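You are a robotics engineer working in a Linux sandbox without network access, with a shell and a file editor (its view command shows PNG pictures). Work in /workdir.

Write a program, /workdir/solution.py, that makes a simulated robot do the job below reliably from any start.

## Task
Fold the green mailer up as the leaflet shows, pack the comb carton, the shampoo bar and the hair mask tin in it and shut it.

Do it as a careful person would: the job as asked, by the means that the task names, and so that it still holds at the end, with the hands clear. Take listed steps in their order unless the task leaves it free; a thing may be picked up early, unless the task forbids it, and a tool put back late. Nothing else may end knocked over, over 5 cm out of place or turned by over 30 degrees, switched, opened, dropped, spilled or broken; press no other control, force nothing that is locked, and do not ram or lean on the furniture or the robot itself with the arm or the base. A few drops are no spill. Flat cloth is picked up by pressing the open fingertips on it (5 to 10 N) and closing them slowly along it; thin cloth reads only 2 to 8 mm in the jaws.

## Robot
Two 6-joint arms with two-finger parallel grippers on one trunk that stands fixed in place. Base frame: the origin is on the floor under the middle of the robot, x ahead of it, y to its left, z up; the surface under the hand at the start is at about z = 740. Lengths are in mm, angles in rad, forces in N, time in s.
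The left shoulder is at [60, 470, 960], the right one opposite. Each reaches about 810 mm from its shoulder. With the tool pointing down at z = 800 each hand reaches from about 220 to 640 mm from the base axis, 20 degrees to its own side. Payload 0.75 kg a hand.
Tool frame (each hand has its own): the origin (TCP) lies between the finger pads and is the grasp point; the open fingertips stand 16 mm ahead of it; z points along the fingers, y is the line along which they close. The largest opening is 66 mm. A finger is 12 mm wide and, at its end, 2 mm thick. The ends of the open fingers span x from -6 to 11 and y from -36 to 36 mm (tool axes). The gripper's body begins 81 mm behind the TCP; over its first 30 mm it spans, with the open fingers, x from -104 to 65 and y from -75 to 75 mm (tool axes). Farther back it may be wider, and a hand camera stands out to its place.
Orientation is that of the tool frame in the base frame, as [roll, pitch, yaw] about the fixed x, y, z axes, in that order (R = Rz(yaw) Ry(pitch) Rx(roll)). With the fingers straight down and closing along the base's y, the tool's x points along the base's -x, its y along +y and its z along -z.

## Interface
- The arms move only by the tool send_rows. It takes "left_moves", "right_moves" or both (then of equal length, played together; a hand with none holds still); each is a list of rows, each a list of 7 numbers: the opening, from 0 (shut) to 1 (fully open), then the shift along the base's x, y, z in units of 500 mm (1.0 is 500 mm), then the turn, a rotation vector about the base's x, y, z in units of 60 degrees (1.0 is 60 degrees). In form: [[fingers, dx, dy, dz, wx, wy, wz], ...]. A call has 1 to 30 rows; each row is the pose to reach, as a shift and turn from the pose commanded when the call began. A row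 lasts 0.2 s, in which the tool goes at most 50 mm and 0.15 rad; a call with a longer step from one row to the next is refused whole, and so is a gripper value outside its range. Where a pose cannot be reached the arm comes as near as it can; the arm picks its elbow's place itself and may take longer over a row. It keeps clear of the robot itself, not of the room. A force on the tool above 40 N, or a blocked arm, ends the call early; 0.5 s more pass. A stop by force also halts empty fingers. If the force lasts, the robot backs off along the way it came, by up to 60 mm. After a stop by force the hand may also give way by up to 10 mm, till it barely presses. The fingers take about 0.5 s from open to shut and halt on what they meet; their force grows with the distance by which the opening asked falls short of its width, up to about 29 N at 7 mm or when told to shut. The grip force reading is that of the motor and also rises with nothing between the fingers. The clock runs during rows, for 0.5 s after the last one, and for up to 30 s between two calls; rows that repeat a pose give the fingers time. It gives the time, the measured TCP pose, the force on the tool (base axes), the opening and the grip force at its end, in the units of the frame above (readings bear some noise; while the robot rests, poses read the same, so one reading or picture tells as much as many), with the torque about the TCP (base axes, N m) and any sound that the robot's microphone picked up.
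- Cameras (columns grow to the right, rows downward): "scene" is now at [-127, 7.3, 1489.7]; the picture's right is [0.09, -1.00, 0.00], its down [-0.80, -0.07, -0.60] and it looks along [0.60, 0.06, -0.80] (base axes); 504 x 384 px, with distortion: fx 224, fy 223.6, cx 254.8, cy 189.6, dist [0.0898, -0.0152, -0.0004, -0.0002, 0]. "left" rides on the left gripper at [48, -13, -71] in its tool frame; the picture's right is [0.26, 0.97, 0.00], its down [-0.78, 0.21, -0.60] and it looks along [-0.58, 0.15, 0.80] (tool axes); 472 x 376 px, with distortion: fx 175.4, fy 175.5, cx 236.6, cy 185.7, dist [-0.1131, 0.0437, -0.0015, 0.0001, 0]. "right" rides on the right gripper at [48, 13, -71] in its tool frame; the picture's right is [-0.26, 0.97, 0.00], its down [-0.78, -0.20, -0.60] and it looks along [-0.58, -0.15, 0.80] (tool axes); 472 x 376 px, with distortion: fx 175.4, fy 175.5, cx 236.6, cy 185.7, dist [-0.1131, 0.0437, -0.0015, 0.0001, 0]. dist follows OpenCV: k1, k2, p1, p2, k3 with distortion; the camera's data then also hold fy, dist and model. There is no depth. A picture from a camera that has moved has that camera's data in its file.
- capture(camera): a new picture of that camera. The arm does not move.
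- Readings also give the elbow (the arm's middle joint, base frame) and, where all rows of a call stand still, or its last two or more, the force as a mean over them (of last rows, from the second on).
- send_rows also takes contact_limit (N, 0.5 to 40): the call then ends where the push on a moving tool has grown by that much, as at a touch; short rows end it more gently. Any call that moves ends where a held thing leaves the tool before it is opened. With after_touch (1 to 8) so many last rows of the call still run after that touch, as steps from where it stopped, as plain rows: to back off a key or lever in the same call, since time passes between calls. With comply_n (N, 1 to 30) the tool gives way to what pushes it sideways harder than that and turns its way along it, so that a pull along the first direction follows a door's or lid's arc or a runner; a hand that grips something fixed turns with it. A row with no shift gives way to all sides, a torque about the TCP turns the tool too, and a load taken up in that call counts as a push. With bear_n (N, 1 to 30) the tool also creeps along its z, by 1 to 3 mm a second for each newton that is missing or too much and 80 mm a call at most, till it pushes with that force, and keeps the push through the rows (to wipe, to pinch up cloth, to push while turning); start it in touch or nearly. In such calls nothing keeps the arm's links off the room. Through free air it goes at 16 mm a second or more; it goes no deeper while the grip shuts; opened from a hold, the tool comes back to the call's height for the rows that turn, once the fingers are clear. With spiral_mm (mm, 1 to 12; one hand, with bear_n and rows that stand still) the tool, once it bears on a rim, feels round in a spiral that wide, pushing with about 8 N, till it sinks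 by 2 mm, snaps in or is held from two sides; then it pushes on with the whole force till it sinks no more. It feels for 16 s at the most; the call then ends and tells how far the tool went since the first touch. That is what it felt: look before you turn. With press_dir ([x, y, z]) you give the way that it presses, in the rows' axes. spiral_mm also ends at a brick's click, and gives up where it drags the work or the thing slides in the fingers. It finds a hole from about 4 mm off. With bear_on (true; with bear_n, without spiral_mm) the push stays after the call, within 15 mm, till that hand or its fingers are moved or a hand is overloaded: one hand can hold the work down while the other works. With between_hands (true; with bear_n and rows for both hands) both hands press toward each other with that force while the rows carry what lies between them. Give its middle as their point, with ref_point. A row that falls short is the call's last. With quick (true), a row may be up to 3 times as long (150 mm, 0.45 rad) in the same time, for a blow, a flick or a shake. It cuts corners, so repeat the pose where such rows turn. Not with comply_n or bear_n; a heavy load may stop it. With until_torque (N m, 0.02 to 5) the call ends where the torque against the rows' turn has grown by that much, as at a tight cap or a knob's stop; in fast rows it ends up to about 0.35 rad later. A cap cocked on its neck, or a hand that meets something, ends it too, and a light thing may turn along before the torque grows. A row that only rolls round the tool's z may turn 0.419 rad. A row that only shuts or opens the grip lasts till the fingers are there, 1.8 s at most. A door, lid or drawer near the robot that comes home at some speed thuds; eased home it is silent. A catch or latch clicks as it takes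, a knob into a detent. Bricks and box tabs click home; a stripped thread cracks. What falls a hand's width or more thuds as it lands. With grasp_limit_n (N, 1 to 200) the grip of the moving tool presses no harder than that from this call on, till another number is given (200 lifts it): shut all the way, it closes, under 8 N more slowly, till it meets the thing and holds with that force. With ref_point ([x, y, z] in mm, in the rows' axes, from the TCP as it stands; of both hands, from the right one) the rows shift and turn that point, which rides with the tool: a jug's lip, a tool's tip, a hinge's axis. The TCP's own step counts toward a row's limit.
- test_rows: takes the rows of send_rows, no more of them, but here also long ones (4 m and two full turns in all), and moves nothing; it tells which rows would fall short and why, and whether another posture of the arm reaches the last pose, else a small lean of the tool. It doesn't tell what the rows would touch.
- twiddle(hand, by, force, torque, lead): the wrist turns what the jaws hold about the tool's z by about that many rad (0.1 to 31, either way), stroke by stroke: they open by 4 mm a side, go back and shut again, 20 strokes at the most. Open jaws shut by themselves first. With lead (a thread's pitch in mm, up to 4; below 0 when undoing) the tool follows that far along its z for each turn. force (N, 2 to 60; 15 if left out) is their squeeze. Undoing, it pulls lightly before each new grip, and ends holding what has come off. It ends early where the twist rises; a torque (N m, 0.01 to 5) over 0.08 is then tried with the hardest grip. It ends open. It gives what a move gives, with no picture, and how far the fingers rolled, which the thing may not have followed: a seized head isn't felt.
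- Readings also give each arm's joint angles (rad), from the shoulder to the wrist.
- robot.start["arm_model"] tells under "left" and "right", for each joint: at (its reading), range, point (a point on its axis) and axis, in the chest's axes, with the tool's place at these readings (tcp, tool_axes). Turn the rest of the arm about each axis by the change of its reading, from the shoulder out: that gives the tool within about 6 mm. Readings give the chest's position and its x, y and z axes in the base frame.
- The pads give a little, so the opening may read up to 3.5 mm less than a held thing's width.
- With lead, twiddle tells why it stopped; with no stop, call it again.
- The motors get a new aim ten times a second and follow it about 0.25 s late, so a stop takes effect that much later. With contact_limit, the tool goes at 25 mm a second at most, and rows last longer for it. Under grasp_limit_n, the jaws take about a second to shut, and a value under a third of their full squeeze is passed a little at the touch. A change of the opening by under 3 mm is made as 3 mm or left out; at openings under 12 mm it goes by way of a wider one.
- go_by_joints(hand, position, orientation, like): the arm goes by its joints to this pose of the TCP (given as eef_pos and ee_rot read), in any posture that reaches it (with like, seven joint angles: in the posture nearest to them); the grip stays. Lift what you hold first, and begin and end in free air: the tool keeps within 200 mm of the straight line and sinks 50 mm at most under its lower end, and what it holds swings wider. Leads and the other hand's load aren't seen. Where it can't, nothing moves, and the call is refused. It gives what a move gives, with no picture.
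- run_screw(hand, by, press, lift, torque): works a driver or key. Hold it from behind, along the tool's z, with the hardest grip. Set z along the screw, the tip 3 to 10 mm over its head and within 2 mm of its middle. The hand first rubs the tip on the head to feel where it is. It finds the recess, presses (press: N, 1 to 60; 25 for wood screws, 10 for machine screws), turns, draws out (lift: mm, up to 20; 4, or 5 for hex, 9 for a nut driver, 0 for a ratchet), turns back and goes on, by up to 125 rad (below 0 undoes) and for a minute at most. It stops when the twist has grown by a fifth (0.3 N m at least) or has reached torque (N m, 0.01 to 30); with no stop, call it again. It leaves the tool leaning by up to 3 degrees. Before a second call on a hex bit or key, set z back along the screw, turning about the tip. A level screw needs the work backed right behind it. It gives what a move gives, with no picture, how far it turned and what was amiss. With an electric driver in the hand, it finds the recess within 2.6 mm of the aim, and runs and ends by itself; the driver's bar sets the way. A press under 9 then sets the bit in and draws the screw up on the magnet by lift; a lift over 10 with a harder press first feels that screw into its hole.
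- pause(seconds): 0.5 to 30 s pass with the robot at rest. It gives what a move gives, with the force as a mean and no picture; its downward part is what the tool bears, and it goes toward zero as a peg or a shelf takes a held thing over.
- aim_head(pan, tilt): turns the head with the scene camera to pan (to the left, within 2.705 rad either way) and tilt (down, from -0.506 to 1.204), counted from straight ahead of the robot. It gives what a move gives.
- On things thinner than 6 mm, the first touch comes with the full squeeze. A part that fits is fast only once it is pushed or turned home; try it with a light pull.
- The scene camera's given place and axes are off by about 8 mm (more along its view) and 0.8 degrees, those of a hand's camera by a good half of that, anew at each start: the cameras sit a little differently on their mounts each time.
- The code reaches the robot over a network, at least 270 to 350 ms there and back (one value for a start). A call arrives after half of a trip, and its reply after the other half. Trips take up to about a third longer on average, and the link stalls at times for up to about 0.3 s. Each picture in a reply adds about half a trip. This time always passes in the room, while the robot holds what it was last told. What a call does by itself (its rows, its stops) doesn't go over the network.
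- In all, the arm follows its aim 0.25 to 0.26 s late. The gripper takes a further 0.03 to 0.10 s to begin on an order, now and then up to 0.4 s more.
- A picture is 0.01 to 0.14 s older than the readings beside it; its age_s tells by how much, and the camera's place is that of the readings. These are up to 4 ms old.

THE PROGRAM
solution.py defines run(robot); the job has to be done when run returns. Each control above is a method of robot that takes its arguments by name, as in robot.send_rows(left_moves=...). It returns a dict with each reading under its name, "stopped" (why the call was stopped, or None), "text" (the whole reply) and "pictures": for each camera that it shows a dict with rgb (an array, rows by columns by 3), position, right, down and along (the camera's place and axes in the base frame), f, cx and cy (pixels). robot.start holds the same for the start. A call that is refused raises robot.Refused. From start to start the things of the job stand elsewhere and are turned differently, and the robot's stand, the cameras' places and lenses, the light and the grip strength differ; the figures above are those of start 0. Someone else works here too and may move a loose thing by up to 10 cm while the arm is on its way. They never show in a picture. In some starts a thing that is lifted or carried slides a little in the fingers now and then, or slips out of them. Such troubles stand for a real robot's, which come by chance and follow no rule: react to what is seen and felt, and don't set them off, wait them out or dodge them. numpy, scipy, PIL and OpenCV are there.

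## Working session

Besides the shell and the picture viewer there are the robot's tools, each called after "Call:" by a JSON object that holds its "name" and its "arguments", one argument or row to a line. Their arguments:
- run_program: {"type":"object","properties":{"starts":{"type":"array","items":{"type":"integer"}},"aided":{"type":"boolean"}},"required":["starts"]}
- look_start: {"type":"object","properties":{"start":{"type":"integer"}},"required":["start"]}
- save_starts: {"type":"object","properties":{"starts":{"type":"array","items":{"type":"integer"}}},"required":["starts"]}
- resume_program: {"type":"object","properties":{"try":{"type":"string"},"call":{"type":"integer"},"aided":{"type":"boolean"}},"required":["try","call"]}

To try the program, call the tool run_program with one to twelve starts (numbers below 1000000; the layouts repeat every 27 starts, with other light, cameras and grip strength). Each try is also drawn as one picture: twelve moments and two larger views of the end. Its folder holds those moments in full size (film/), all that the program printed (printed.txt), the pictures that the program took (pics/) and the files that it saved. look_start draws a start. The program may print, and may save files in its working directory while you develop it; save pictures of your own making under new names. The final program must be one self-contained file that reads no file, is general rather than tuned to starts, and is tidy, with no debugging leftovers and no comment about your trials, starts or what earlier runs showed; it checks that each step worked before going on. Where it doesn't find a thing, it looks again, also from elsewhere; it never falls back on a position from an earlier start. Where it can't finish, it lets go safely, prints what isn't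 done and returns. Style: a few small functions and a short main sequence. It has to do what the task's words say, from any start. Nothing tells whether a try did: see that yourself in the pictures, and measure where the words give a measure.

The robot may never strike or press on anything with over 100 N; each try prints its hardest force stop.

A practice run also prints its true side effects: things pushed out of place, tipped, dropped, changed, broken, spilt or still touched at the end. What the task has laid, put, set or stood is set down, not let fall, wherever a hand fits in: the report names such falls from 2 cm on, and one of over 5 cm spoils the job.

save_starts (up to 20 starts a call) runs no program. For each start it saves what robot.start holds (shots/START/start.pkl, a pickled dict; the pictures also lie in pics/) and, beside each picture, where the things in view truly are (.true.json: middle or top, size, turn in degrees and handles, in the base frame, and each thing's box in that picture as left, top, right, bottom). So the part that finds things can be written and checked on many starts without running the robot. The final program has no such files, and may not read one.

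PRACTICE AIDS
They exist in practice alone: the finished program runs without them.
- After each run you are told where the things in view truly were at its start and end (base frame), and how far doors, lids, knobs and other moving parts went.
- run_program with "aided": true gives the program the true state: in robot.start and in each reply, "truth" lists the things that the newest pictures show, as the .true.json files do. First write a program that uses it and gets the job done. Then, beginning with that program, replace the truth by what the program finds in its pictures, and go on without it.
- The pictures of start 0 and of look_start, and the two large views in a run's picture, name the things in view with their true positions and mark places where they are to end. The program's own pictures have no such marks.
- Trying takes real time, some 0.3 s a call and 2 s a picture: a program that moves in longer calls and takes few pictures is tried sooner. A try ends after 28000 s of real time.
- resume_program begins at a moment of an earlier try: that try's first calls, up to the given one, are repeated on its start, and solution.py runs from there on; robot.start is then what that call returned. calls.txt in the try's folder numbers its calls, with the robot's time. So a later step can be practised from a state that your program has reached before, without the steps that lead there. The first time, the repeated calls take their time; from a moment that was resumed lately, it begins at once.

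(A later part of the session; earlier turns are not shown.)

```bash
cd /workdir && cat src/a_geom.py src/b_arm.py
```

```text
import re

import cv2
import numpy as np
from scipy.ndimage import map_coordinates
from scipy.spatial.transform import Rotation

# ---------------------------------------------------------------- geometry

X, Y, Z = np.eye(3)
LEFT, RIGHT = HANDS = ("left", "right")
SIDE = {LEFT: 1, RIGHT: -1}
TABLE = 740.0
DOWN = np.diag([-1.0, 1.0, -1.0])


class Failed(Exception):
    """A step did not work and cannot be made good."""


def unit(v):
    v = np.asarray(v, float)
    return v / np.linalg.norm(v)


def turn(vector):
    return cv2.Rodrigues(np.asarray(vector, float))[0]


def rot(axis, degrees):
    return turn(unit(axis) * np.radians(degrees))


def turn_vector(R):
    return Rotation.from_matrix(R).as_rotvec()


def frame(z, x):
    z = unit(z)
    x = unit(np.asarray(x, float) - np.dot(x, z) * z)
    return np.column_stack([x, np.cross(z, x), z])


def pose(p=(0, 0, 0), R=np.eye(3)):
    T = np.eye(4)
    T[:3, :3], T[:3, 3] = R, p
    return T


def small(v):
    """The pose of a shift (mm) and a turn vector (degrees)."""
    return pose(v[:3], turn(np.radians(v[3:])))


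def flat(x, y, yaw):
    return pose([x, y, TABLE], rot(Z, yaw))


def inv(T):
    return pose(-T[:3, :3].T @ T[:3, 3], T[:3, :3].T)


def apply(T, points):
    return np.asarray(points, float) @ T[:3, :3].T + T[:3, 3]


def diff(A, B):
    """Shift (mm) and turn (degrees) from A to B, in their common axes."""
    return np.r_[B[:3, 3] - A[:3, 3], np.degrees(turn_vector(B[:3, :3] @ A[:3, :3].T))]


def local(A, B):
    return diff(np.eye(4), inv(A) @ B)


def between(A, B, u):
    d = diff(A, B) * u
    return pose(A[:3, 3] + d[:3], turn(np.radians(d[3:])) @ A[:3, :3])


def sin(degrees):
    return np.sin(np.radians(degrees))


def cos(degrees):
    return np.cos(np.radians(degrees))


def descend(residuals, x, rounds):
    """Gauss-Newton; after the first rounds, residuals far over 3 count less."""
    for i in range(rounds):
        r = residuals(x)
        J = np.column_stack([(residuals(x + e) - r) / 1e-3 for e in np.eye(len(x)) * 1e-3])
        w = 1 / np.hypot(1, r / 3) if i > 1 else np.ones(len(r))
        x = x - np.linalg.solve(J.T @ (J * w[:, None]), J.T @ (w * r))
    return x


# -------------------------------------------------------------- kinematics

LIMITS = np.array([[-3.054, 3.054], [-1.815, 1.222], [0.035, 3.107],
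                   [-3.054, 3.054], [-1.833, 2.199], [-3.054, 3.054]])
LINKS = np.array([[0, 0, 0], [59.6, 0, 300], [0, 0, 200], [0, 0, 100], [0, 0, 104.7], [0, 0, 95]])


def shoulder(hand):
    return np.array([60.0, 470.0 * SIDE[hand], 960.0])


def forward(hand, q):
    roll, p, R = -SIDE[hand] * Z, shoulder(hand), np.eye(3)
    for axis, angle, link in zip((roll, Y, Y, roll, Y, roll), q, LINKS):
        R = R @ turn(axis * angle)
        p = p + R @ link
    return pose(p, R)


def inverse(hand, T):
    """Joint angles for a tool pose; beyond its reach the arm is stretched out."""
    w = T[:3, 3] - 199.7 * T[:3, 2] - shoulder(hand)
    a, b, bend = np.hypot(59.6, 300), 300.0, np.arctan2(59.6, 300)
    d = min(np.linalg.norm(w), a + b - 1e-6)
    pan = np.arctan2(w[1], w[0])
    lift = np.arctan2(np.hypot(*w[:2]), w[2]) - np.arccos((a * a + d * d - b * b) / (2 * a * d)) - bend
    elbow = np.pi - np.arccos((a * a + b * b - d * d) / (2 * a * b)) + bend
    M = (turn(Z * pan) @ turn(Y * (lift + elbow))).T @ T[:3, :3]
    s = -SIDE[hand]
    return np.array([s * pan, lift, elbow, s * np.arctan2(M[1, 2], M[0, 2]),
                     np.arccos(np.clip(M[2, 2], -1, 1)), s * np.arctan2(M[2, 1], -M[2, 0])])


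def margin(q):
    """How far (rad) a posture is from the joints' ends, a straight elbow and a straight wrist."""
    return min((q - LIMITS[:, 0]).min(), (LIMITS[:, 1] - q).min(), q[2] - 0.3, q[4] - 0.1)


# ------------------------------------------------------------------ motion

CAMERA = {h: pose([48, -13 * s, -71], frame([-0.576, 0.153 * s, 0.803], [0.256 * s, 0.967, 0]))
          for h, s in SIDE.items()}
ERROR_SPREAD = np.array([1, 1, 1, 4, 2, 3] + [6] * 3 + [0.5] * 3 + [3] * 3 + [0.3] * 3, float)
OPEN = 66.0
STIFFNESS = np.degrees([4500, 4500, 4500, 2000, 2000, 2000])
TIP = np.array([2.5, 0, 16])
WORK = pose([330, 0, TABLE])


def true_tool(hand, q, errors):
    """Where the tool truly is at read joint angles, given the joint and stand errors."""
    return WORK @ small(errors[6:12]) @ inv(WORK) @ forward(hand, q + np.radians(errors[:6]))


def true_camera(hand, q, errors):
    return true_tool(hand, q, errors) @ CAMERA[hand] @ small(errors[12:])


def sag_and_friction(q):
    """By how much (rad) each joint hangs behind its command, and how wide its dead band is."""
    elbow = 306 * np.sin(q[1] + 0.196)
    load = 0.0078 * elbow + 0.0123 * (elbow + 300 * np.sin(q[1] + q[2]))
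    return (np.radians([0, 0.19 * load, 0.27, 0, 0, 0]),
            np.radians([0.15, 0.35 + 0.11 * load, 0.42, 0.15, 0.22, 0.22]))


class Arm:
    """One arm: its calibration, where it is meant to be, and what it was last told."""

    def __init__(self, name, reading):
        self.name = name
        self.errors = np.zeros(18)
        self.read(reading)
        self.aim = self.q.copy()
        self.sent = forward(name, self.q)
        self.trim = np.zeros(6)
        self.opening = OPEN
        self.push = np.zeros(3)

    def read(self, reading):
        axes = Rotation.from_euler("xyz", reading[self.name + "_ee_rot"]).as_matrix()
        self.q = inverse(self.name, pose(reading[self.name + "_eef_pos"], axes))
        self.gap = reading[self.name + "_finger_gap"]
        self.force = np.array(reading[self.name + "_wrist_force"])

    def joints(self, T):
        """The joint readings at which the tool truly stands at T."""
        stand = WORK @ small(self.errors[6:12]) @ inv(WORK)
        return inverse(self.name, inv(stand) @ T) - np.radians(self.errors[:6])

    @property
    def tool(self):
        return true_tool(self.name, self.q, self.errors)

    @property
    def goal(self):
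        return true_tool(self.name, self.aim, self.errors)

    def give(self, q, push):
        """By how much the joints have to be led for the fingertips to push with a force."""
        if not push.any():
            return np.zeros(6)
        tips = np.array([apply(forward(self.name, q + e), TIP) for e in np.eye(7, 6) * 1e-4])
        return (tips[:6] - tips[6]) / 1e-4 @ push / STIFFNESS

    def commands(self, start, rows):
        """Poses to command for queued rows: each joint is led by its sag, its friction and the push."""
        at, lead, poses = start, np.zeros(6), []
        for q, _, push in rows:
            sag, friction = sag_and_friction(q)
            q = q + self.give(q, push)
            moving = abs(q - at) > 0.0012
            lead, at = np.where(moving, np.sign(q - at), lead), np.where(moving, q, at)
            poses.append(forward(self.name, q - sag + self.trim + lead * friction))
        return poses


class Rig:
    """Both arms. Moves are queued as true tool poses and sent together."""

    def __init__(self, robot):
        self.robot = robot
        self.arms = {h: Arm(h, robot.start) for h in HANDS}
        self.queue, self.origin, self.reply = [], None, robot.start
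        self.heard = ""

    def __getitem__(self, hand):
        return self.arms[hand]

    def take(self, reply):
        self.reply = reply
        self.heard += "".join(line for line in reply["text"].splitlines() if line.startswith("heard"))
        for arm in self.arms.values():
            arm.read(reply)

    def command(self, hand, T):
        """Commands a pose outright, where rows can only shift what was commanded before."""
        self.take(self.robot.go_by_joints(hand=hand, position=T[:3, 3].tolist(), like=self.reply[hand + "_joint angles"],
                                          orientation=Rotation.from_matrix(T[:3, :3]).as_euler("xyz").tolist()))
        self[hand].sent = T

    def home(self, hand, T):
        self.run()
        self.command(hand, T)
        self[hand].aim = self[hand].q.copy()

    def go(self, paths, speed=120, opening=None, push=None, rest=0):
        """Queues a move. A path is a pose, reached straight, or a function of 0..1 that gives poses."""
        if not self.queue:
            self.origin = {h: self[h].aim + self[h].give(self[h].aim, self[h].push) for h in HANDS}
        tracks, cost = {}, np.zeros(24)
        for hand, path in paths.items():
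            if not callable(path):
                path = lambda u, A=self[hand].goal, B=path: between(A, B, u)
            poses = [self[hand].goal] + [path(u) for u in np.arange(1, 25) / 24]
            track = np.array([self[hand].aim] + [self[hand].joints(T) for T in poses[1:]])
            if min(map(margin, track[1:])) < 0.02 or abs(np.diff(track, axis=0)).max() > 1:
                raise Failed(f"the {hand} hand cannot reach {poses[-1][:3, 3].round()}")
            steps = np.array([diff(A, B) for A, B in zip(poses, poses[1:])])
            cost = np.max([cost, np.linalg.norm(steps[:, :3], axis=1) / (0.2 * speed),
                           np.linalg.norm(steps[:, 3:], axis=1) / min(5.0, 0.08 * speed),
                           abs(np.diff(track, axis=0)).max(1) / 0.2], axis=0)
            tracks[hand] = track
        for hand, width in (opening or {}).items():
            self[hand].opening = width
        for hand, force in (push or {}).items():
            self[hand].push = np.array(force, float)
        time = np.r_[0, np.cumsum(cost + 1e-6)]
        for t in np.linspace(0, time[-1], int(time[-1]) + 2)[1:].tolist() + [time[-1]] * rest:
            for hand, track in tracks.items():
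                self[hand].aim = np.array([np.interp(t, time, joint) for joint in track.T])
            self.queue.append({h: (self[h].aim, self[h].opening, self[h].push) for h in HANDS})

    def run(self, **options):
        """Sends what is queued."""
        queue, self.queue = self.queue, []
        if not queue:
            return
        poses = {h: self[h].commands(self.origin[h], [row[h] for row in queue]) for h in HANDS}
        rows = [{h: (row[h][1], poses[h][i]) for h in HANDS} for i, row in enumerate(queue)]
        while rows:
            rows = self.divided(rows)
            rows = rows[self.send(rows[:30], options):]

    def divided(self, rows):
        """The rows, with more of them between those that lie too far apart."""
        result = [{h: (0, self[h].sent) for h in HANDS}]
        for row in rows:
            last = result[-1]
            steps = np.array([diff(last[h][1], row[h][1]) for h in HANDS]).reshape(2, 2, 3)
            parts = int((np.linalg.norm(steps, axis=2) / [48, 8]).max()) + 1
            result += [{h: (row[h][0], between(last[h][1], row[h][1], (k + 1) / parts)) for h in HANDS}
                       for k in range(parts)]
        return result[1:]

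    def send(self, rows, options):
        """Sends rows and tells how many of them were done."""
        moves = {h + "_moves": [[row[h][0] / OPEN, *diff(self[h].sent, row[h][1]) / [500, 500, 500, 60, 60, 60]]
                                for row in rows] for h in HANDS}
        self.take(self.robot.send_rows(**moves, **options))
        stop = self.reply["stopped"] or ""
        for hand, arm in self.arms.items():
            arm.sent = forward(hand, arm.q) if stop else rows[-1][hand][1]
        if "left the tool" in stop:
            row, hand = re.search(r"row (\d+) \((\w+)", stop).groups()
            done = max(1, int(row) - 1)
            self.command(hand, rows[done - 1][hand][1])
            return done
        if stop or "short by" in self.reply["text"]:
            for arm in self.arms.values():
                arm.aim, arm.push = arm.q.copy(), np.zeros(3)
            raise Failed(stop or "a pose was out of reach")
        return len(rows)

    def settle(self, hand):
        """Lets a free hand come to rest, so that its next move is led from where it truly is."""
        self.go({}, rest=1)
        self.run()
        self[hand].aim = self[hand].q.copy()

    def look(self, camera):
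        self.run()
        return self.robot.capture(camera=camera)["pictures"][camera]
```

```bash
cd /workdir && cat src/e_fold.py
```

```text
# ----------------------------------------------------------------- folding

STATION_FRONT = flat(360, -50, -142)
STATION = {LEFT: flat(368, -60, -119), RIGHT: flat(385, 20, -78)}


def axes(lean, toward, camera):
    """Tool axes: the fingers point down, by lean degrees towards one compass direction; the camera is on another."""
    return rot(Z, toward) @ rot(Y, -lean) @ DOWN @ rot(Z, toward + 180 - camera)


def tip_at(point, R, tip=TIP):
    return pose(np.array(point, float) - R @ tip, R)


def lower_tip(R, opening):
    return TIP - np.sign(R[2, 1]) * (opening / 2 + 1) * Y


def mix(a, b, u):
    return a + (b - a) * u


def through(points, u):
    """The point at 0..1 of a line through evenly timed points."""
    return np.array([np.interp(u, np.linspace(0, 1, len(points)), column) for column in np.transpose(points)])


# Pushing the left back ear in: its angle, the tip's height, and the tool's lean, heading and camera side.
SWEEP = np.array([(0, 35, 52, 20, 172), (28, 35, 50, 30, 163), (50, 35, 41, 40, 150), (75, 35, 34, 50, 135),
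                  (100, 36, 30, 60, 120), (130, 38, 30, 72, 105), (165, 40, 38, 78, 95)], float)


STATION_LID = flat(405, -15, -90)


class Job:
    def __init__(self, rig, box):
        self.rig, self.box, self.angles = rig, box, {}

    def on(self, name, angles):
        """The pose of a panel, with some creases at other angles than they have."""
        return self.box @ panel_poses({**self.angles, **angles})[name]

    def view(self, hand):
        picture = self.rig.look(hand)
        return View(picture, true_camera(hand, joints_of(hand, picture), self.rig[hand].errors))

    def locate(self, hands=HANDS, doubts={}, slide=10):
        """Corrects the mailer's pose and the doubtful crease angles from the hands' cameras."""
        views = [self.view(hand) for hand in hands]
        self.box, self.angles, self.errors, self.share = fit_mailer(views, self.box, self.angles, doubts, slide)

    def travel(self, hand, T, opening):
        self.rig.go({hand: by_joints(self.rig[hand], T)}, speed=200, opening={hand: opening})
        self.rig.settle(hand)

    def park(self, hand):
        self.rig.go({hand: by_joints(self.rig[hand], parked(hand))}, speed=200)

    def back_off(self, hand, distance=50, opening=None):
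        arm = self.rig[hand]
        self.rig.go({}, opening={hand: arm.opening if opening is None else opening}, push={hand: [0, 0, 0]}, rest=1)
        self.rig.go({hand: arm.goal @ pose([0, 0, -distance])})

    def hold_floor(self, hand, x, y, R, force=17):
        self.travel(hand, self.box @ tip_at([x, y, 85], R), 0)
        self.rig.go({hand: self.box @ tip_at([x, y, 2], R)})
        self.rig.go({}, push={hand: [0, 0, -force]}, rest=1)

    def peel_ear(self):
        """One fingertip presses beside the right back ear's crease, the other lifts its edge by friction."""
        rig, ear = self.rig, "right back ear"
        grip = lambda angle, z, shift: pose([0, 0, z]) @ self.on(ear, {ear: angle}) @ tip_at(
            [146.5 - shift, 88, 0], axes(2.9, 180, 270), TIP - 30 * Y)
        top = max(a for a in range(25, 51, 5) if a == 25 or margin(rig[RIGHT].joints(grip(a, 6, 0))) > 0.06)
        self.travel(RIGHT, grip(-1.5, 25, 0), 60)
        rig.go({RIGHT: grip(-1.5, -1, 0)}, speed=40)
        rig.go({}, push={RIGHT: [0, 0, -11]}, rest=1)
        self.note("down")
        rig.go({RIGHT: lambda u: grip(mix(-1.5, 2, u), -2, 2 * u)}, speed=4, opening={RIGHT: 40})
        rig.go({RIGHT: lambda u: grip(mix(2, top, u), -2, 2.5)}, speed=60)
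        rig.run(grasp_limit_n=7)
        self.note("peeled %d" % top, RIGHT)
        rig.go({RIGHT: grip(top, 6, 2.5)}, opening={RIGHT: rig[RIGHT].gap + 6}, push={RIGHT: [0, 0, 0]}, rest=1)
        rig.go({RIGHT: grip(top / 2, 55, 0)})
        rig.run(grasp_limit_n=200)
        self.angles[ear] = 18
        self.locate([RIGHT], {ear: 12})

    def ear_grip(self, angle, radius=37):
        ear = "right back ear"
        return self.on(ear, {ear: angle}) @ tip_at([90 + radius, 88, 1.5], axes(90, 180, 270))

    def pinch_ear(self):
        rig, R = self.rig, axes(50, 180, 270)
        low = lambda x, z: self.box @ tip_at([x, 88, z], R, lower_tip(R, 26))
        self.travel(RIGHT, low(152, 30), 26)
        rig.go({RIGHT: low(150, 5)}, speed=60)
        rig.go({RIGHT: low(129, 5)}, speed=40)
        self.note("under", RIGHT)
        rig.go({RIGHT: self.ear_grip(40)}, speed=20, opening={RIGHT: 0}, rest=2)
        self.note("pinched", RIGHT)
        rig.go({RIGHT: lambda u: self.ear_grip(mix(40, 90, u))})
        self.angles["right back ear"] = 90

    def carry(self, hand, goal, limit=None, lift=4):
        """Slides the held mailer over the table."""
        grip, start = inv(self.box) @ self.rig[hand].goal, self.box
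        def way(u):
            box = between(start, goal, u)
            back = min(0, limit - apply(box, RIM)[:, 0].max()) if limit else 0
            return pose([back, 0, lift * min(1, 8 * u, 8 - 8 * u)]) @ box @ grip
        self.rig.go({hand: way}, speed=70)
        self.box = way(1) @ inv(grip)

    def tilt(self, hand, point, axis, degrees, grip):
        """Tips the held mailer about a line of its own frame."""
        self.rig.go({hand: self.box @ pose(point, rot(axis, degrees)) @ pose(-np.array(point, float)) @ grip}, speed=50)

    def raise_front_wall(self):
        rig, R, x = self.rig, axes(50, 55, -35), -24
        grip = inv(self.box) @ rig[RIGHT].goal
        rig.go({RIGHT: self.ear_grip(120)}, rest=3)
        rig.go({RIGHT: self.box @ grip})
        low = lambda y, z: self.box @ tip_at([x, y, z], R, lower_tip(R, 40))
        self.travel(LEFT, low(-150, 35), 40)
        self.tilt(RIGHT, [0, 300, 0], X, -3.2, grip)
        rig.go({LEFT: low(-148, 4)}, speed=60)
        self.note("lifted", "scene", LEFT)
        rig.go({LEFT: low(-117, 4)}, speed=50)
        self.tilt(RIGHT, [0, 300, 0], X, 0, grip)
        self.back_off(RIGHT, 45, 24)
        self.angles.update({"front": 10, "right back ear": 59})
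        self.box = self.box @ pose([-3, 4, 0])
        self.hold_floor(RIGHT, -12, 45, axes(25, -125, -35))
        self.locate(HANDS, {"front": 8, "right back ear": 10})
        arc = lambda angle, opening: self.box @ tip_at(
            apply(panel_poses({"front": angle})["front"], [x, -117, -1]), R, lower_tip(R, opening))
        rig.go({LEFT: lambda u: arc(mix(10, 70, u), 40)}, speed=70)
        rig.go({LEFT: arc(75, 22)}, opening={LEFT: 22})
        self.angles["front"] = 70
        self.locate(HANDS, {"front": 10})
        self.angles["front"] = 160
        rig.go({LEFT: lambda u: arc(mix(75, 165, u), 22)}, speed=70, rest=15)
        self.note("over", RIGHT)
        self.angles["front"] = 85
        rig.go({LEFT: lambda u: arc(mix(165, 80, u), 22)}, speed=100)
        self.back_off(LEFT, 70)
        self.back_off(RIGHT, 100)
        self.locate(HANDS, {"front": 12, "left front ear": 8, "right front ear": 8})

    def back_grip(self, angle, lean=62, out=0):
        return self.on("back", {"back": angle}) @ tip_at([90, 66, 39], axes(lean, -90, 90)) @ pose([0, 0, -out])

    def raise_back_wall(self):
        """The right hand swings the wall up by its ear, and goes on holding that ear."""
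        rig, ear = self.rig, "right back ear"
        aside = lambda x, z=0: self.box @ pose([x, 0, z]) @ inv(self.box)
        self.travel(RIGHT, aside(14, 45) @ self.back_grip(0, out=20), 60)
        self.locate(HANDS, {ear: 10})
        rig.go({RIGHT: aside(14) @ self.back_grip(0)})
        self.angles[ear] = 90
        rig.go({RIGHT: self.back_grip(0)}, speed=30, opening={RIGHT: 30})
        rig.go({}, opening={RIGHT: 0}, rest=4)
        self.note("pinched", RIGHT, LEFT)
        for angle, force in ((45, 0), (70, 5), (92, 10)):
            start, self.angles["back"] = self.angles.get("back", 0), angle
            rig.go({RIGHT: lambda u: self.back_grip(mix(start, angle, u))}, speed=60, push={RIGHT: [0, 0, -force]})
            self.note("back %d" % angle, LEFT, RIGHT)
        self.angles["back"] = 90

    def swing_back(self, angle, force=0):
        """Turns the back wall by its held ear; the table bears the floor."""
        start = self.angles["back"]
        grip = inv(self.on("back", {})) @ self.rig[RIGHT].goal
        self.rig.go({RIGHT: lambda u: self.on("back", {"back": mix(start, angle, u)}) @ grip}, speed=70,
                    push={RIGHT: [0, 0, -min(force, 7)]})
        self.rig.go({}, push={RIGHT: [0, 0, -force]}, rest=1)
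        self.angles["back"] = angle

    def fold_back_ear(self, hand):
        """Shut fingertips push the ear in from under the lid's wing, far enough for it to stay."""
        rig, s, ear = self.rig, -SIDE[hand], hand + " back ear"
        def at(angle, out=0):
            height, lean, *ways = (np.interp(angle, SWEEP[:, 0], column) for column in SWEEP.T[1:])
            point = apply(panel_poses({**self.angles, ear: angle})[ear], [s * (132 + out), 59 + height, -5])
            return self.box @ tip_at(point, axes(lean, *(90 + s * (90 - np.array(ways)))))
        start = self.angles.get(ear, 0) - 16
        self.travel(hand, pose([0, 0, 40]) @ at(start, 25), 0)
        rig.go({hand: at(start)})
        for end, wall, force in ((65, 92, 22), (110, 87, 10), (165, 92, 22)):
            if hand == LEFT:
                self.swing_back(wall, force)
            self.angles[ear] = end
            rig.go({hand: lambda u: at(mix(start, end, u))}, speed=70, rest=5 * (end == 165))
            self.note("ear %d" % end, hand)
            start = end
        self.angles[ear] = 95
        rig.go({hand: lambda u: at(mix(165, 110, u))})
        rig.go({hand: pose([0, 0, 60]) @ at(105)})
        self.locate([hand], {"back": 3})

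    def fold_front_ear(self, hand, most=162):
        """Pinches the ear from above and turns it in, far enough for it to stay."""
        rig, ear = self.rig, hand + " front ear"
        grip = lambda angle, up=0: pose([0, 0, up]) @ self.on(ear, {ear: angle}) @ tip_at(
            [-SIDE[hand] * 129, -110, 1.5], rot(Z, SIDE[hand] * 11) @ axes(90, 90, 0))
        start = self.angles.get(ear, 0)
        self.travel(hand, grip(start, 45), 44)
        self.locate(HANDS, {ear: 8, "front": 3})
        start = self.angles[ear]
        rig.go({hand: grip(start)}, speed=60)
        rig.go({}, opening={hand: 0}, rest=4)
        self.note("pinched", hand)
        for a, b in ((start, 45), (45, 100), (100, 140), (140, most)):
            self.angles[ear] = b
            rig.go({hand: lambda u: grip(mix(a, b, u))}, rest=5 * (b == most))
            self.note("ear %d" % b, hand)
        self.angles[ear] = 85
        rig.go({hand: lambda u: grip(mix(most, 85, u))})
        rig.go({}, opening={hand: 14}, rest=2)
        rig.go({hand: grip(85, 45)})
        self.note("done", hand)

    def side_pose(self, hand, x, z, lean=43, opening=0):
        """The tool with its inner fingertip x out from the middle and z high, leaning outwards."""
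        s = -SIDE[hand]
        R = rot(X, 8) @ axes(lean, 90 + 90 * s, 90 - s * np.interp(lean, [0, 30, 43], [0, 35, 90]))
        return self.box @ tip_at([s * x, -10, z], R, TIP - s * np.sign(R[0, 1]) * opening / 2 * Y)

    def follow(self, hand, keys, steps):
        for u in np.arange(1, steps + 1) / steps:
            key = through(keys, u)
            self.rig.go({hand: self.side_pose(hand, *key)}, speed=100, opening={hand: key[3]})

    def curl_side(self, hand):
        rig, s = self.rig, -SIDE[hand]
        other = HANDS[hand == LEFT]
        outer, top, inner = (f"{hand} {name}" for name in ("outer", "top", "inner"))
        at = lambda *key: self.side_pose(hand, *key)
        arc = lambda angle, r: (96 + r * cos(angle), r * sin(angle), 43, 0)
        grip = inv(self.box) @ rig[other].goal
        self.travel(hand, at(262, 45), 0)
        self.tilt(other, [-s * 93, 0, 0], Y, -s * 5, grip)
        rig.go({hand: at(258, 5)}, speed=60)
        rig.go({hand: at(230, 5)}, speed=50)
        rig.go({hand: at(*arc(12, 132))}, speed=50)
        self.tilt(other, [-s * 93, 0, 0], Y, 0, grip)
        self.note("under", hand)
        self.angles[outer] = 90
        self.follow(hand, [arc(*point) for point in ((12, 132), (28, 126), (42, 110), (55, 85), (68, 62), (80, 58), (92, 55))], 18)
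        self.note("outer", hand)
        self.follow(hand, [arc(92, 55), (100, 112, 34, 0), (98, 114, 30, 64)], 8)
        self.angles.update({top: 45, inner: 45})
        self.follow(hand, [(98, 114, 30, 64), (75, 110, 28, 64), (52, 97, 25, 64), (38, 80, 22, 64)], 9)
        self.note("over", hand, other)
        self.angles.update({top: 90, inner: 90})

    def lock_side(self, hand):
        """The jaws squeeze the inner wall against the outer one, and push it down till both tabs have clicked."""
        rig = self.rig
        rig.heard = ""
        self.follow(hand, [(38, 80, 22, 64), (35, 60, 14, 63), (37, 38, 6, 60), (44, 22, 2, 53), (56, 11, 0, 40),
                           (66, 8, 0, 30), (73, 8, 0, 23)], 18)
        self.note("squeezed", hand)
        rig.go({hand: self.side_pose(hand, 85, 12, 0, 10)}, speed=50, opening={hand: 0}, rest=4)
        self.note("shut", hand)
        rig[hand].aim = rig[hand].q.copy()
        for opening, force in ((0, 20), (7, 20), (7, 26)):
            rig.go({}, opening={hand: opening}, rest=3)
            rig.go({}, push={hand: [0, 0, -force]}, rest=6)
            self.note("pressed", hand)
            rig.go({}, push={hand: [0, 0, -5]}, opening={hand: opening}, rest=1)
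            if rig.heard.count("click") >= 2:
                break
        rig.go({}, opening={hand: 0}, rest=3)
        self.angles.update({hand + " top": 81, hand + " inner": 99, hand + " front ear": 90, hand + " back ear": 90})

    def hold_wall(self, hand, force=10):
        grip = lambda out: self.box @ tip_at([-SIDE[hand] * 88.5, -30, 54], axes(26, 90, 90)) @ pose([0, 0, -out])
        self.travel(hand, grip(65), 36)
        self.rig.go({hand: grip(0)}, speed=60)
        self.rig.go({}, opening={hand: 0}, rest=3)
        self.rig.go({}, push={hand: [0, 0, -force]}, rest=1)

    def crease_tuck(self, hand):
        """Bends the tuck by its side edge."""
        rig, s = self.rig, -SIDE[hand]
        grip = lambda angle, out=0: self.on("tuck", {"tuck": angle}) @ tip_at(
            [s * 51, 270, 1.5], axes(90, 270 - 60 * s, 270 - 150 * s)) @ pose([0, 0, -out])
        self.travel(hand, grip(0, 60), 50)
        rig.go({hand: grip(0)}, speed=60)
        rig.go({}, opening={hand: 0}, rest=4)
        self.note("pinched", hand)
        for a, b in ((0, 60), (60, 120)):
            self.angles["tuck"] = b
            rig.go({hand: lambda u: grip(mix(a, b, u))}, rest=3)
            self.note("tuck %d" % b, hand)
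        self.angles["tuck"] = 65
        rig.go({hand: lambda u: grip(mix(120, 65, u))})
        rig.go({}, opening={hand: 20}, rest=2)
        rig.go({hand: grip(65, 70)})
        self.note("tuck", hand)

    def astride(self, hand, lid, tuck, pitch, r, up=0):
        """The tool with one fingertip on the tuck, r from its crease, and one on the lid; and its opening."""
        s = -SIDE[hand]
        tip = apply(panel_poses({**self.angles, "lid": lid, "tuck": tuck})["tuck"], [s * 20, 245 + r, -1.5])
        R = rot(X, pitch) @ axes(20, 90 + 90 * s, 90 - 90 * s)
        opening = min(OPEN, (r * sin(tuck) + 3) / cos(lid - pitch))
        return self.box @ tip_at(tip + up * Z, R, TIP - np.sign(R[1, 1]) * opening / 2 * Y), opening

    def trace(self, hand, shape, keys, speed=70):
        """Goes through the poses and openings that shape gives along a line of keys."""
        for u in np.linspace(0, 1, 4 * len(keys) - 3)[1:]:
            T, opening = shape(hand, *through(keys, u))
            self.rig.go({hand: T}, speed=speed, opening={hand: opening})

    def on_lid(self, hand, lid, pitch, opening, up=0):
        """The tool with its hind fingertip on the lid; and its opening."""
        s = -SIDE[hand]
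        tip = apply(panel_poses({**self.angles, "lid": lid})["lid"], [s * 20, 207, -1.5])
        R = rot(X, pitch) @ axes(20, 90 + 90 * s, 90 - 90 * s)
        return self.box @ tip_at(tip + up * Z, R, TIP + np.sign(R[1, 1]) * opening / 2 * Y), opening

    def shut_lid(self, hand):
        """The jaws come down astride the bent tuck, steer it in behind the front wall, and press the lid home."""
        rig = self.rig
        self.travel(hand, *self.astride(hand, 0, 62, 0, 46, 30))
        keys = [(0, 62, 0, 46, 30), (0, 62, 0, 46, 0), (5, 95, 0, 44, 0), (15, 124, 0, 41, 0), (30, 126, 0, 38, 0),
                (45, 126, 17, 38, 0), (58, 126, 28, 38, 0), (66, 124, 33, 37, 0)]
        for a, b in zip(keys, keys[1:]):
            self.trace(hand, self.astride, [a, b], 50)
            rig.go({}, push={hand: [0, 0, -5]})
            self.note("lid %d %d" % b[:2], hand)
        self.trace(hand, self.on_lid, [(66, 33, 40), (68, 10, 66)], 40)
        self.note("opened", hand, LEFT)
        self.trace(hand, self.on_lid, [(68, 10, 66), (80, 10, 66), (90, 10, 66)], 30)
        self.note("90", hand, LEFT)
        rig.go({}, push={hand: [0, 0, -12]}, rest=6)
        self.note("push", hand, LEFT)
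        rig.go({}, push={hand: [0, 0, 0]}, rest=1)
        rig.go({hand: self.on_lid(hand, 90, 10, 66, 60)[0]}, speed=40)
        self.note("off", hand, LEFT, "scene")

    def fold_wing(self, hand):
        """From the side, the front finger sweeps the wing round; then the jaws squeeze it against the lid."""
        rig, s, wing = self.rig, -SIDE[hand], hand + " wing"
        def at(angle, out=0):
            tip = apply(panel_poses({**self.angles, wing: angle})[wing], [s * 128, 184, -1.5])
            R = axes(75, 90 + 90 * s, 90 + 90 * s)
            opening = np.clip(64 - tip[1] + (175 - angle) / 6, 0, OPEN)
            return self.box @ tip_at(tip, R, TIP - np.sign(R[1, 1]) * opening / 2 * Y) @ pose([0, 0, -out]), opening
        self.travel(hand, *at(-25, 50))
        for angle in range(-25, 176, 10):
            T, opening = at(angle)
            self.angles[wing] = max(angle, 0)
            rig.go({hand: T}, speed=70, opening={hand: opening})
            if angle in (45, 95, 135):
                self.note("wing %d" % angle, hand)
        rig.go({}, opening={hand: 0}, rest=6)
        self.note("flat", hand)
        for angle in range(175, 85, -20):
            T, opening = at(angle)
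            rig.go({hand: T}, opening={hand: opening})
        self.angles[wing] = 95
        rig.go({hand: at(95, 50)[0]})
        self.note("free", hand)

    def watch(self, hand):
        """Puts a free hand where its camera sees the mailer's side."""
        s = -SIDE[hand]
        self.travel(hand, self.box @ tip_at([s * 190, -20, 130], axes(20, 90 + s * 50, 90 - s * 40)), 0)

    def raise_walls(self):
        self.peel_ear()
        self.pinch_ear()
        self.carry(RIGHT, STATION_FRONT, 640)
        self.locate()
        self.raise_front_wall()
        self.keep()
        self.raise_back_wall()
        self.swing_back(46)
        self.keep()

    def left_side(self):
        self.angles.update({"left front ear": -20, "right front ear": -20})
        self.carry(RIGHT, STATION[LEFT], lift=6)
        self.watch(LEFT)
        self.swing_back(92, 22)
        self.locate()
        self.fold_back_ear(LEFT)
        self.swing_back(50, 2)
        self.fold_front_ear(LEFT)
        self.swing_back(83, 7)
        self.locate(HANDS, {"back": 4})
        self.keep()
        self.curl_side(LEFT)
        self.lock_side(LEFT)
        self.keep()

    def right_side(self):
        rig = self.rig
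        self.back_off(RIGHT, 70, 16)
        self.angles["right back ear"] = 65
        self.locate(HANDS, {"back": 4, "right back ear": 10})
        rig.go({}, push={LEFT: [0, 0, 0]}, rest=1)
        self.carry(LEFT, STATION[LEFT], lift=2)
        rig.go({}, push={LEFT: [0, 0, -10]}, rest=1)
        self.locate()
        self.fold_back_ear(RIGHT)
        self.fold_front_ear(RIGHT)
        self.keep()
        rig.go({}, push={LEFT: [0, 0, 0]}, rest=1)
        self.park(RIGHT)
        self.carry(LEFT, STATION[RIGHT])
        rig.go({}, push={LEFT: [0, 0, -6]}, rest=1)
        self.watch(RIGHT)
        self.locate(HANDS, {"back": 3})
        self.curl_side(RIGHT)
        self.lock_side(RIGHT)
        self.back_off(RIGHT, 80, 20)
        self.angles.update({"front": 89, "back": 89})
        self.keep()
```

```bash
cd /workdir && cat src/c_model.py src/c_see.py src/c_track.py src/c_wares.py
```

```text
# ------------------------------------------------------------ mailer model
# The mailer's own frame: origin under the middle of its floor, x to its right, y to its lid.

def mirrored(half):
    return half + [(-x, y) for x, y in half[::-1]]


def panel_table():
    """name: (parent, point of the crease, direction in which the panel lies from it, outline)."""
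    table = {
        "floor": (None, (0, 0), (0, 1), mirrored([(93, -59), (93, 59)])),
        "front": ("floor", (0, -59), (0, -1), mirrored([(10, -130), (90, -130), (90, -59)])),
        "back": ("floor", (0, 59), (0, 1), mirrored([(90, 59), (90, 130)])),
        "lid": ("back", (0, 130), (0, 1), mirrored([(82, 130), (82, 245)])),
        "tuck": ("lid", (0, 245), (0, 1), mirrored([(76, 245), (76, 290), (73.6, 299), (67, 305.6), (58, 308)]))}
    ear = [(90, 62.5), (143, 62.5), (143, 111), (118, 126.5), (90, 128)]
    for side, s in (("right", 1), ("left", -1)):
        for name, parent, outline in (
                ("front ear", "front", [(x, -y) for x, y in ear[::-1]]), ("back ear", "back", ear),
                ("outer", "floor", [(93, -60.5), (164, -60.5), (164, 60.5), (93, 60.5)]),
                ("top", side + " outer", [(164, -57), (171, -57), (171, 57), (164, 57)]),
                ("inner", side + " top", [(171, -55), (241, -55), (241, 55), (171, 55)]),
                ("wing", "lid", [(82, 133), (96, 136), (108, 142), (125, 157), (143, 180), (143, 215), (82, 237)])):
            table[f"{side} {name}"] = (parent, (s * outline[0][0], 0), (s, 0), [(s * x, y) for x, y in outline[::s]])
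    return table


PANELS = panel_table()


def panel_poses(angles):
    """For each panel, the move from its place in the flat blank to its place at these crease angles."""
    poses = {None: np.eye(4)}
    for name, (parent, point, way, _) in PANELS.items():
        crease = pose([*point, 1.5])
        poses[name] = poses[parent] @ crease @ pose(R=rot([way[1], -way[0], 0], angles.get(name, 0))) @ inv(crease)
    return poses


# ------------------------------------------------------------------ vision
# The mailer's own frame: origin under the middle of its floor, x to its right, y to its lid.

CARD = 3.0
HALF_OUTLINE = [
    [(10, -130), (90, -130)], [(92, -128), (118, -126.5), (143, -111), (143, -62.5)],
    [(145, -60.5), (164, -60.5)], [(172, -55), (241, -55), (241, -46)], [(241, -17), (241, 17)],
    [(241, 46), (241, 55), (172, 55)], [(164, 60.5), (145, 60.5)],
    [(143, 62.5), (143, 111), (118, 126.5), (98, 128)],
    [(96, 136), (108, 142), (125, 157), (143, 180), (143, 215), (83, 237)],
    [(76, 247), (76, 290), (73.6, 299), (67, 305.6), (58, 308), (0, 308)]]


def outline_points(step=3.0):
    """Points on the flat blank's rim, and the rim's outward normals there."""
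    points, normals = [], []
    for line in HALF_OUTLINE:
        for a, b in zip(np.array(line[:-1], float), np.array(line[1:], float)):
            n, d = max(int(np.linalg.norm(b - a) / step), 1), unit(b - a)
            for x, y in a + (np.arange(n)[:, None] + 0.5) / n * (b - a):
                points += [[x, y, CARD], [-x, y, CARD]]
                normals += [[d[1], -d[0], 0], [-d[1], -d[0], 0]]
    return np.array(points), np.array(normals)


RIM, RIM_OUT = outline_points()


def camera_pose(picture):
    return pose(picture["position"], frame(picture["along"], picture["right"]))


def project(picture, camera, points):
    """Pixels of points, for a camera whose pose is given in the points' frame."""
    p = apply(inv(camera), points)
    depth = np.maximum(p[..., 2], 1e-3)
    x, y = np.clip(p[..., 0] / depth, -9, 9), np.clip(p[..., 1] / depth, -9, 9)
    k1, k2, p1, p2, _ = picture.get("dist", np.zeros(5))
    r = x * x + y * y
    k = 1 + k1 * np.minimum(r, 4) + k2 * np.minimum(r, 4) ** 2
    u = x * k + 2 * p1 * x * y + p2 * (r + 2 * x * x)
    v = y * k + p1 * (r + 2 * y * y) + 2 * p2 * x * y
    return np.stack([u * picture["f"] + picture["cx"], v * picture.get("fy", picture["f"]) + picture["cy"]], -1)


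def sample(image, pixels, outside=0.0):
    return map_coordinates(image, [pixels[..., 1], pixels[..., 0]], order=1, cval=outside)


def greenness(picture):
    """Above 0.1 on the mailer, under -0.06 on the wood, near 0 on the robot."""
    rgb = cv2.GaussianBlur(picture["rgb"].astype(np.float32), (0, 0), 0.6)
    return (rgb[..., 1] - rgb[..., 0]) / (rgb[..., 1] + rgb[..., 0] + 25)


def rim_score(picture, cameras, inset):
    """For each camera pose (mailer's frame), how much of the rim has green inside and wood outside."""
    signed = cv2.GaussianBlur(np.clip((greenness(picture) - 0.02) * 10, -1, 1), (0, 0), 1.5)
    pairs = RIM[::3] + np.array([-inset, inset])[:, None, None] * RIM_OUT[::3]
    values = sample(signed, np.array([project(picture, C, pairs) for C in cameras]))
    return (np.maximum(values[:, 0], 0) * np.maximum(-values[:, 1], 0)).sum(1)


def grid(*axes):
    return np.stack(np.meshgrid(*axes), -1).reshape(-1, len(axes))


def find_rim(picture, camera, green, reach):
    """The rim points that show near their projections: (points, pixels, normals in the picture)."""
    pixels = project(picture, camera, RIM)
    along = project(picture, camera, RIM + np.cross(RIM_OUT, Z)) - pixels
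    normals = along[:, ::-1] * [1, -1] / (np.linalg.norm(along, axis=1, keepdims=True) + 1e-9)
    normals *= np.sign(np.sum(normals * (project(picture, camera, RIM + RIM_OUT) - pixels), 1, keepdims=True))
    s = np.arange(-reach - 2, reach + 2.01, 0.5)
    g = sample(green, pixels[:, None] + s[:, None] * normals[:, None], np.nan)
    drop = np.nan_to_num(np.where((g[:, :-8] > 0.1) & (g[:, 8:] < -0.05), g[:, 3:-5] - g[:, 5:-3], 0))
    weight = drop * (abs(np.arange(drop.shape[1]) - drop.argmax(1)[:, None]) <= 2)
    found = drop.max(1) > 0.03
    shift = (weight * s[4:-4]).sum(1)[found] / weight.sum(1)[found]
    return RIM[found], pixels[found] + shift[:, None] * normals[found], normals[found]


def fit_blank(picture, camera, reaches=(10, 7, 5, 3, 3)):
    """The camera's pose in the flat blank's frame, a whitening matrix of its error, and the points that fit."""
    green = greenness(picture)
    for reach in reaches:
        points, pixels, normals = find_rim(picture, camera, green, reach)
        off = lambda C: np.sum((project(picture, C, points) - pixels) * normals, 1)
        for _ in range(3):
            r = off(camera)
            J = np.column_stack([(off(camera @ small(e)) - r) / 0.01 for e in np.eye(6) * 0.01])
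            w = 1 / (1 + (5 * r / reach) ** 2)
            H = J.T @ (J * w[:, None]) + np.eye(6) * 0.01
            camera = camera @ small(-np.linalg.solve(H, J.T @ (w * r)))
    spread = np.linalg.inv(H) * 1.2 + np.diag([0.5, 0.5, 0.5, 0.1, 0.1, 0.1]) ** 2
    return camera, np.linalg.cholesky(np.linalg.inv(spread)).T, int((abs(r) < 0.8).sum())


def blank_from_scene(picture):
    """The flat blank's pose in the base frame, or None."""
    camera = camera_pose(picture)
    cells = np.c_[grid(np.arange(100, 640, 8.0), np.arange(-600, 400, 8.0)), np.zeros(68 * 125) + TABLE]
    green = cells[sample(greenness(picture), project(picture, camera, cells)) > 0.1]
    if len(green) < 300:
        return None
    best = np.r_[np.median(green[:, :2], axis=0) - [40, 0], -90]
    for shift, angle, count, inset in ((75, 60, 13, 18), (14, 10, 7, 12), (4, 3, 7, 10)):
        steps = np.linspace(-1, 1, count)
        tried = best + grid(steps * shift, steps * shift, steps * angle)
        score = rim_score(picture, [inv(flat(*t)) @ camera for t in tried], inset)
        best = tried[score.argmax()]
    return best if score.max() > 15 else None


def blank_from_hand(picture, camera, doubt):
    """Fits the blank from a camera pose (blank's frame) whose axes may be off by doubt degrees."""
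    for span, count, inset in ((doubt, int(doubt) + 2, 9), (1.5, 4, 6)):
        steps = np.linspace(-span, span, count)
        tried = [camera @ small(np.r_[0, 0, 0, t]) for t in grid(steps, steps, steps)]
        camera = tried[rim_score(picture, tried, inset).argmax()]
    return fit_blank(picture, camera)


# ------------------------------------------- the partly folded mailer's pose

def rays_of(picture, pixels):
    """Unit rays, in the camera's axes, through pixels."""
    if not len(pixels):
        return np.zeros((0, 3))
    K = np.array([[picture["f"], 0, picture["cx"]], [0, picture.get("fy", picture["f"]), picture["cy"]], [0, 0, 1]])
    flat_rays = cv2.undistortPointsIter(np.array(pixels, float).reshape(-1, 1, 2), K, np.array(picture["dist"], float),
                                        None, None, (cv2.TERM_CRITERIA_COUNT, 20, 0))[:, 0]
    rays = np.c_[flat_rays, np.ones(len(flat_rays))]
    return rays / np.linalg.norm(rays, axis=1, keepdims=True)


def green_border(picture, most=500):
    """The pixels at which the mailer's green meets the table's wood, and the way out of the green there."""
    green = greenness(picture)
    mask = np.uint8(green > 0.03)
    rows, columns = np.nonzero(mask - cv2.erode(mask, cv2.getStructuringElement(cv2.MORPH_CROSS, (3, 3))))
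    slope = np.stack(np.gradient(cv2.GaussianBlur(green, (0, 0), 1.3))[::-1], -1)[rows, columns]
    out = -slope / (np.linalg.norm(slope, axis=1, keepdims=True) + 1e-9)
    pixels = np.c_[columns, rows]
    line = lambda steps: pixels[:, None] + np.array(steps)[:, None] * out[:, None]
    g = sample(green, line([-2, 3, 5, 7]), np.nan)
    d = sample(picture["rgb"] @ np.array([-1.0, 1, 0]), line(np.arange(-2, 3.1, 0.5)))
    inside = np.clip((d - d[:, -1:]) / np.maximum(d[:, :1] - d[:, -1:], 1), 0, 1).sum(1) * 0.5 - 2.25
    good = np.flatnonzero((g[:, 0] > 0.1) & (g[:, 1:].max(1) < -0.05))
    good = good[::len(good) // most + 1]
    return pixels[good] + inside[good, None] * out[good], out[good]


SLOTS = [[(x - 2.4, y - 13), (x + 2.4, y - 13), (x + 2.4, y + 13), (x - 2.4, y + 13)]
         for x in (-85.9, 85.9) for y in (-31.5, 31.5)]
CORNERS = np.array([[[*outline[min(i, len(outline) - 1)], 0, 1] for i in range(10)]
                    for outline in SLOTS + [panel[3] for panel in PANELS.values()]], float)


def beyond(poses, eye, rays):
    """By what angle each ray from eye passes outside each panel; below 0 it meets the panel."""
    poses = poses[[0] * len(SLOTS) + list(range(len(poses)))]
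    facing = np.sign(np.einsum("pi,pi->p", eye - poses[:, :3, 3], poses[:, :3, 2]) - CARD / 2)
    corners = CORNERS + np.where(facing > 0, CARD, 0)[:, None, None] * np.array([0, 0, 1, 0])
    corners = np.einsum("pij,pkj->pki", poses[:, :3], corners) - eye
    normals = np.cross(corners, np.roll(corners, -1, 1)) * facing[:, None, None]
    size = np.linalg.norm(normals, axis=2, keepdims=True)
    slots, panels = np.split((normals / (size + 1e-9) @ rays.T - (size < 1e-6)).max(1), [len(SLOTS)])
    panels[0] = np.maximum(panels[0], -slots.min(0))
    return panels


class View:
    """A picture with the true pose of its camera."""

    def __init__(self, picture, camera):
        self.picture, self.camera = picture, camera
        border, out = green_border(picture)
        self.rays = rays_of(picture, border)
        self.out = rays_of(picture, border + out) - self.rays
        self.pixel = np.linalg.norm(self.out, axis=1)

    def misses(self, poses, shift=np.zeros(6), step=0.0):
        """By how many pixels the border, moved out by step, lies outside the panels."""
        camera = self.camera @ small(shift)
        rays = self.rays + np.reshape(step, (-1, 1)) * self.out
        return beyond(poses, camera[:3, 3], rays @ camera[:3, :3].T).min(0) / self.pixel


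def placed(box, angles):
    poses = panel_poses(angles)
    return box @ np.array([poses[name] for name in PANELS])


def fit_mailer(views, box, angles, doubts, slide=10):
    """The pose and crease angles that fit the views, their standard errors, and the share of the border that fits."""
    names = list(doubts)
    scale = np.array([slide, slide, slide / 2.5] + [doubts[name] for name in names])
    n, wobble = len(scale), np.array([0.7] * 3 + [0.2] * 3)

    def state(x):
        dx, dy, yaw, *folds = x[:n] * scale
        return (box @ small([dx, dy, 0, 0, 0, yaw]),
                {**angles, **{name: angles.get(name, 0) + fold for name, fold in zip(names, folds)}})

    x = np.zeros(n + 6 * len(views))
    for width in (16, 16, 12, 8, 8, 5, 3, 2, 1.5, 1.5):
        models = [placed(*state(x + e)) for e in np.eye(n + 1, len(x), -1) * 0.01]
        H, slope, fitting = np.eye(len(x)), x.copy(), []
        for i, view in enumerate(views):
            own = slice(n + 6 * i, n + 6 * i + 6)
            r = view.misses(models[0], x[own] * wobble)
            J = np.zeros((len(r), len(x)))
            J[:, :n] = np.transpose([view.misses(model, x[own] * wobble) - r for model in models[1:]]) / 0.01
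            J[:, own] = np.transpose([view.misses(models[0], (x[own] + e) * wobble) - r for e in np.eye(6) * 0.1]) / 0.1
            open_beyond = view.misses(models[0], x[own] * wobble, 4 - np.minimum(r, 0)) > np.maximum(r, 0) + 1
            w = open_beyond / (1 + (r / width) ** 2) ** 2 / (2 + width) ** 2 * (abs(J).max(1, initial=0) < 150)
            H += J.T @ (J * w[:, None])
            slope += J.T @ (w * r)
            fitting += list(open_beyond & (abs(r) < 2))
        x -= np.linalg.solve(H, slope)
    errors = np.sqrt(np.diag(np.linalg.inv(H)))[:n] * scale
    return *state(x), dict(zip(["x", "y", "yaw"] + names, errors)), np.mean(fitting or 0)


# --------------------------------------------------------------- the goods
# A good's own frame: origin under its middle, x along its length.

COMB, SHAMPOO, TIN = "comb carton", "shampoo bar", "hair mask tin"
GOODS = {COMB: (110, 42, 16), SHAMPOO: (72, 48, 20), TIN: (56, 56, 18)}
# The least and most redness, yellowness and lightness, beside the table's wood.
COLOURS = {COMB: ([-0.2, 0.33, -1.5], [0.25, 9, 9]), SHAMPOO: ([0.17, -9, -2], [9, -0.17, 9]),
           TIN: ([-0.35, -0.5, -0.02], [-0.1, -0.13, 9]), "wood": ([-0.09, -0.14, -0.7], [0.15, 0.15, 0.4])}


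def colour_mask(picture, name):
    r, g, b = np.log(cv2.GaussianBlur(picture["rgb"].astype(np.float32), (0, 0), 0.7) + 8).transpose(2, 0, 1)
    colour = np.stack([r - g, g - b, g], -1)
    wood = colour[(colour > [0.15, 0.2, 4.1]).all(-1) & (g - b < 0.65)]
    if len(wood):
        colour -= np.median(wood, axis=0)
    return np.float32(((colour > COLOURS[name][0]) & (colour < COLOURS[name][1])).all(-1))


def rim_of(name):
    """Points round a good's foot, and the outward normals there."""
    length, width, _ = GOODS[name]
    if name == TIN:
        normals = np.array([rot(Z, angle) @ X for angle in range(0, 360, 10)])
        return normals * (width / 2 - 1), normals
    sides = [(s * n * a / 2 + t * np.cross(Z, n) * b / 2, s * n) for n, a, b in ((X, length, width), (Y, width, length))
             for s in (-1, 1) for t in np.linspace(-0.75, 0.75, 9)]
    return np.array(sides).transpose(1, 0, 2)


def find_good(name, picture, camera, middle=(430, -200), span=(300, 600), foot=TABLE):
    """The pose of a good that stands at the height foot, within span of middle; or None."""
    mask, (points, normals), height = colour_mask(picture, name), rim_of(name), GOODS[name][2]
    cells = grid(*(np.arange(m - s, m + s, 6.0) for m, s in zip(middle, span)), [foot + height])
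    cells = cells[sample(cv2.blur(mask, (5, 5)), project(picture, camera, cells)) > 0.2]
    if not len(cells):
        return None
    mask = cv2.GaussianBlur(mask, (0, 0), 1)

    def scores(tried, inset):
        axes = Rotation.from_rotvec(np.radians(tried[:, 2:]) * Z).as_matrix().transpose(0, 2, 1)
        rim, out = points @ axes + np.c_[tried[:, :2], 0 * tried[:, 2] + foot][:, None], normals @ axes
        rim[..., 2] += height * ((np.sum(out * (camera[:3, 3] - rim), -1) < 0) | (name == TIN))
        inside, outside = (sample(mask, project(picture, camera, rim + d * out), d > 0) for d in (-inset, inset))
        return np.mean(inside * (1 - outside), axis=1)

    turning = name != TIN
    tried = np.array([[x, y, yaw] for x, y, _ in cells for yaw in range(0, 1 + 170 * turning, 15)])
    best = tried[scores(tried, 7).argmax()]
    for step, inset in ((2, 4), (0.7, 2), (0.3, 1.5)):
        tried = best + step * grid(range(-3, 4), range(-3, 4), np.arange(-3 * turning, 3 * turning + 1) * 1.5)
        best = tried[scores(tried, inset).argmax()]
    return pose([*best[:2], foot], rot(Z, best[2])) if scores(best[None], 6)[0] > 0.6 else None
```

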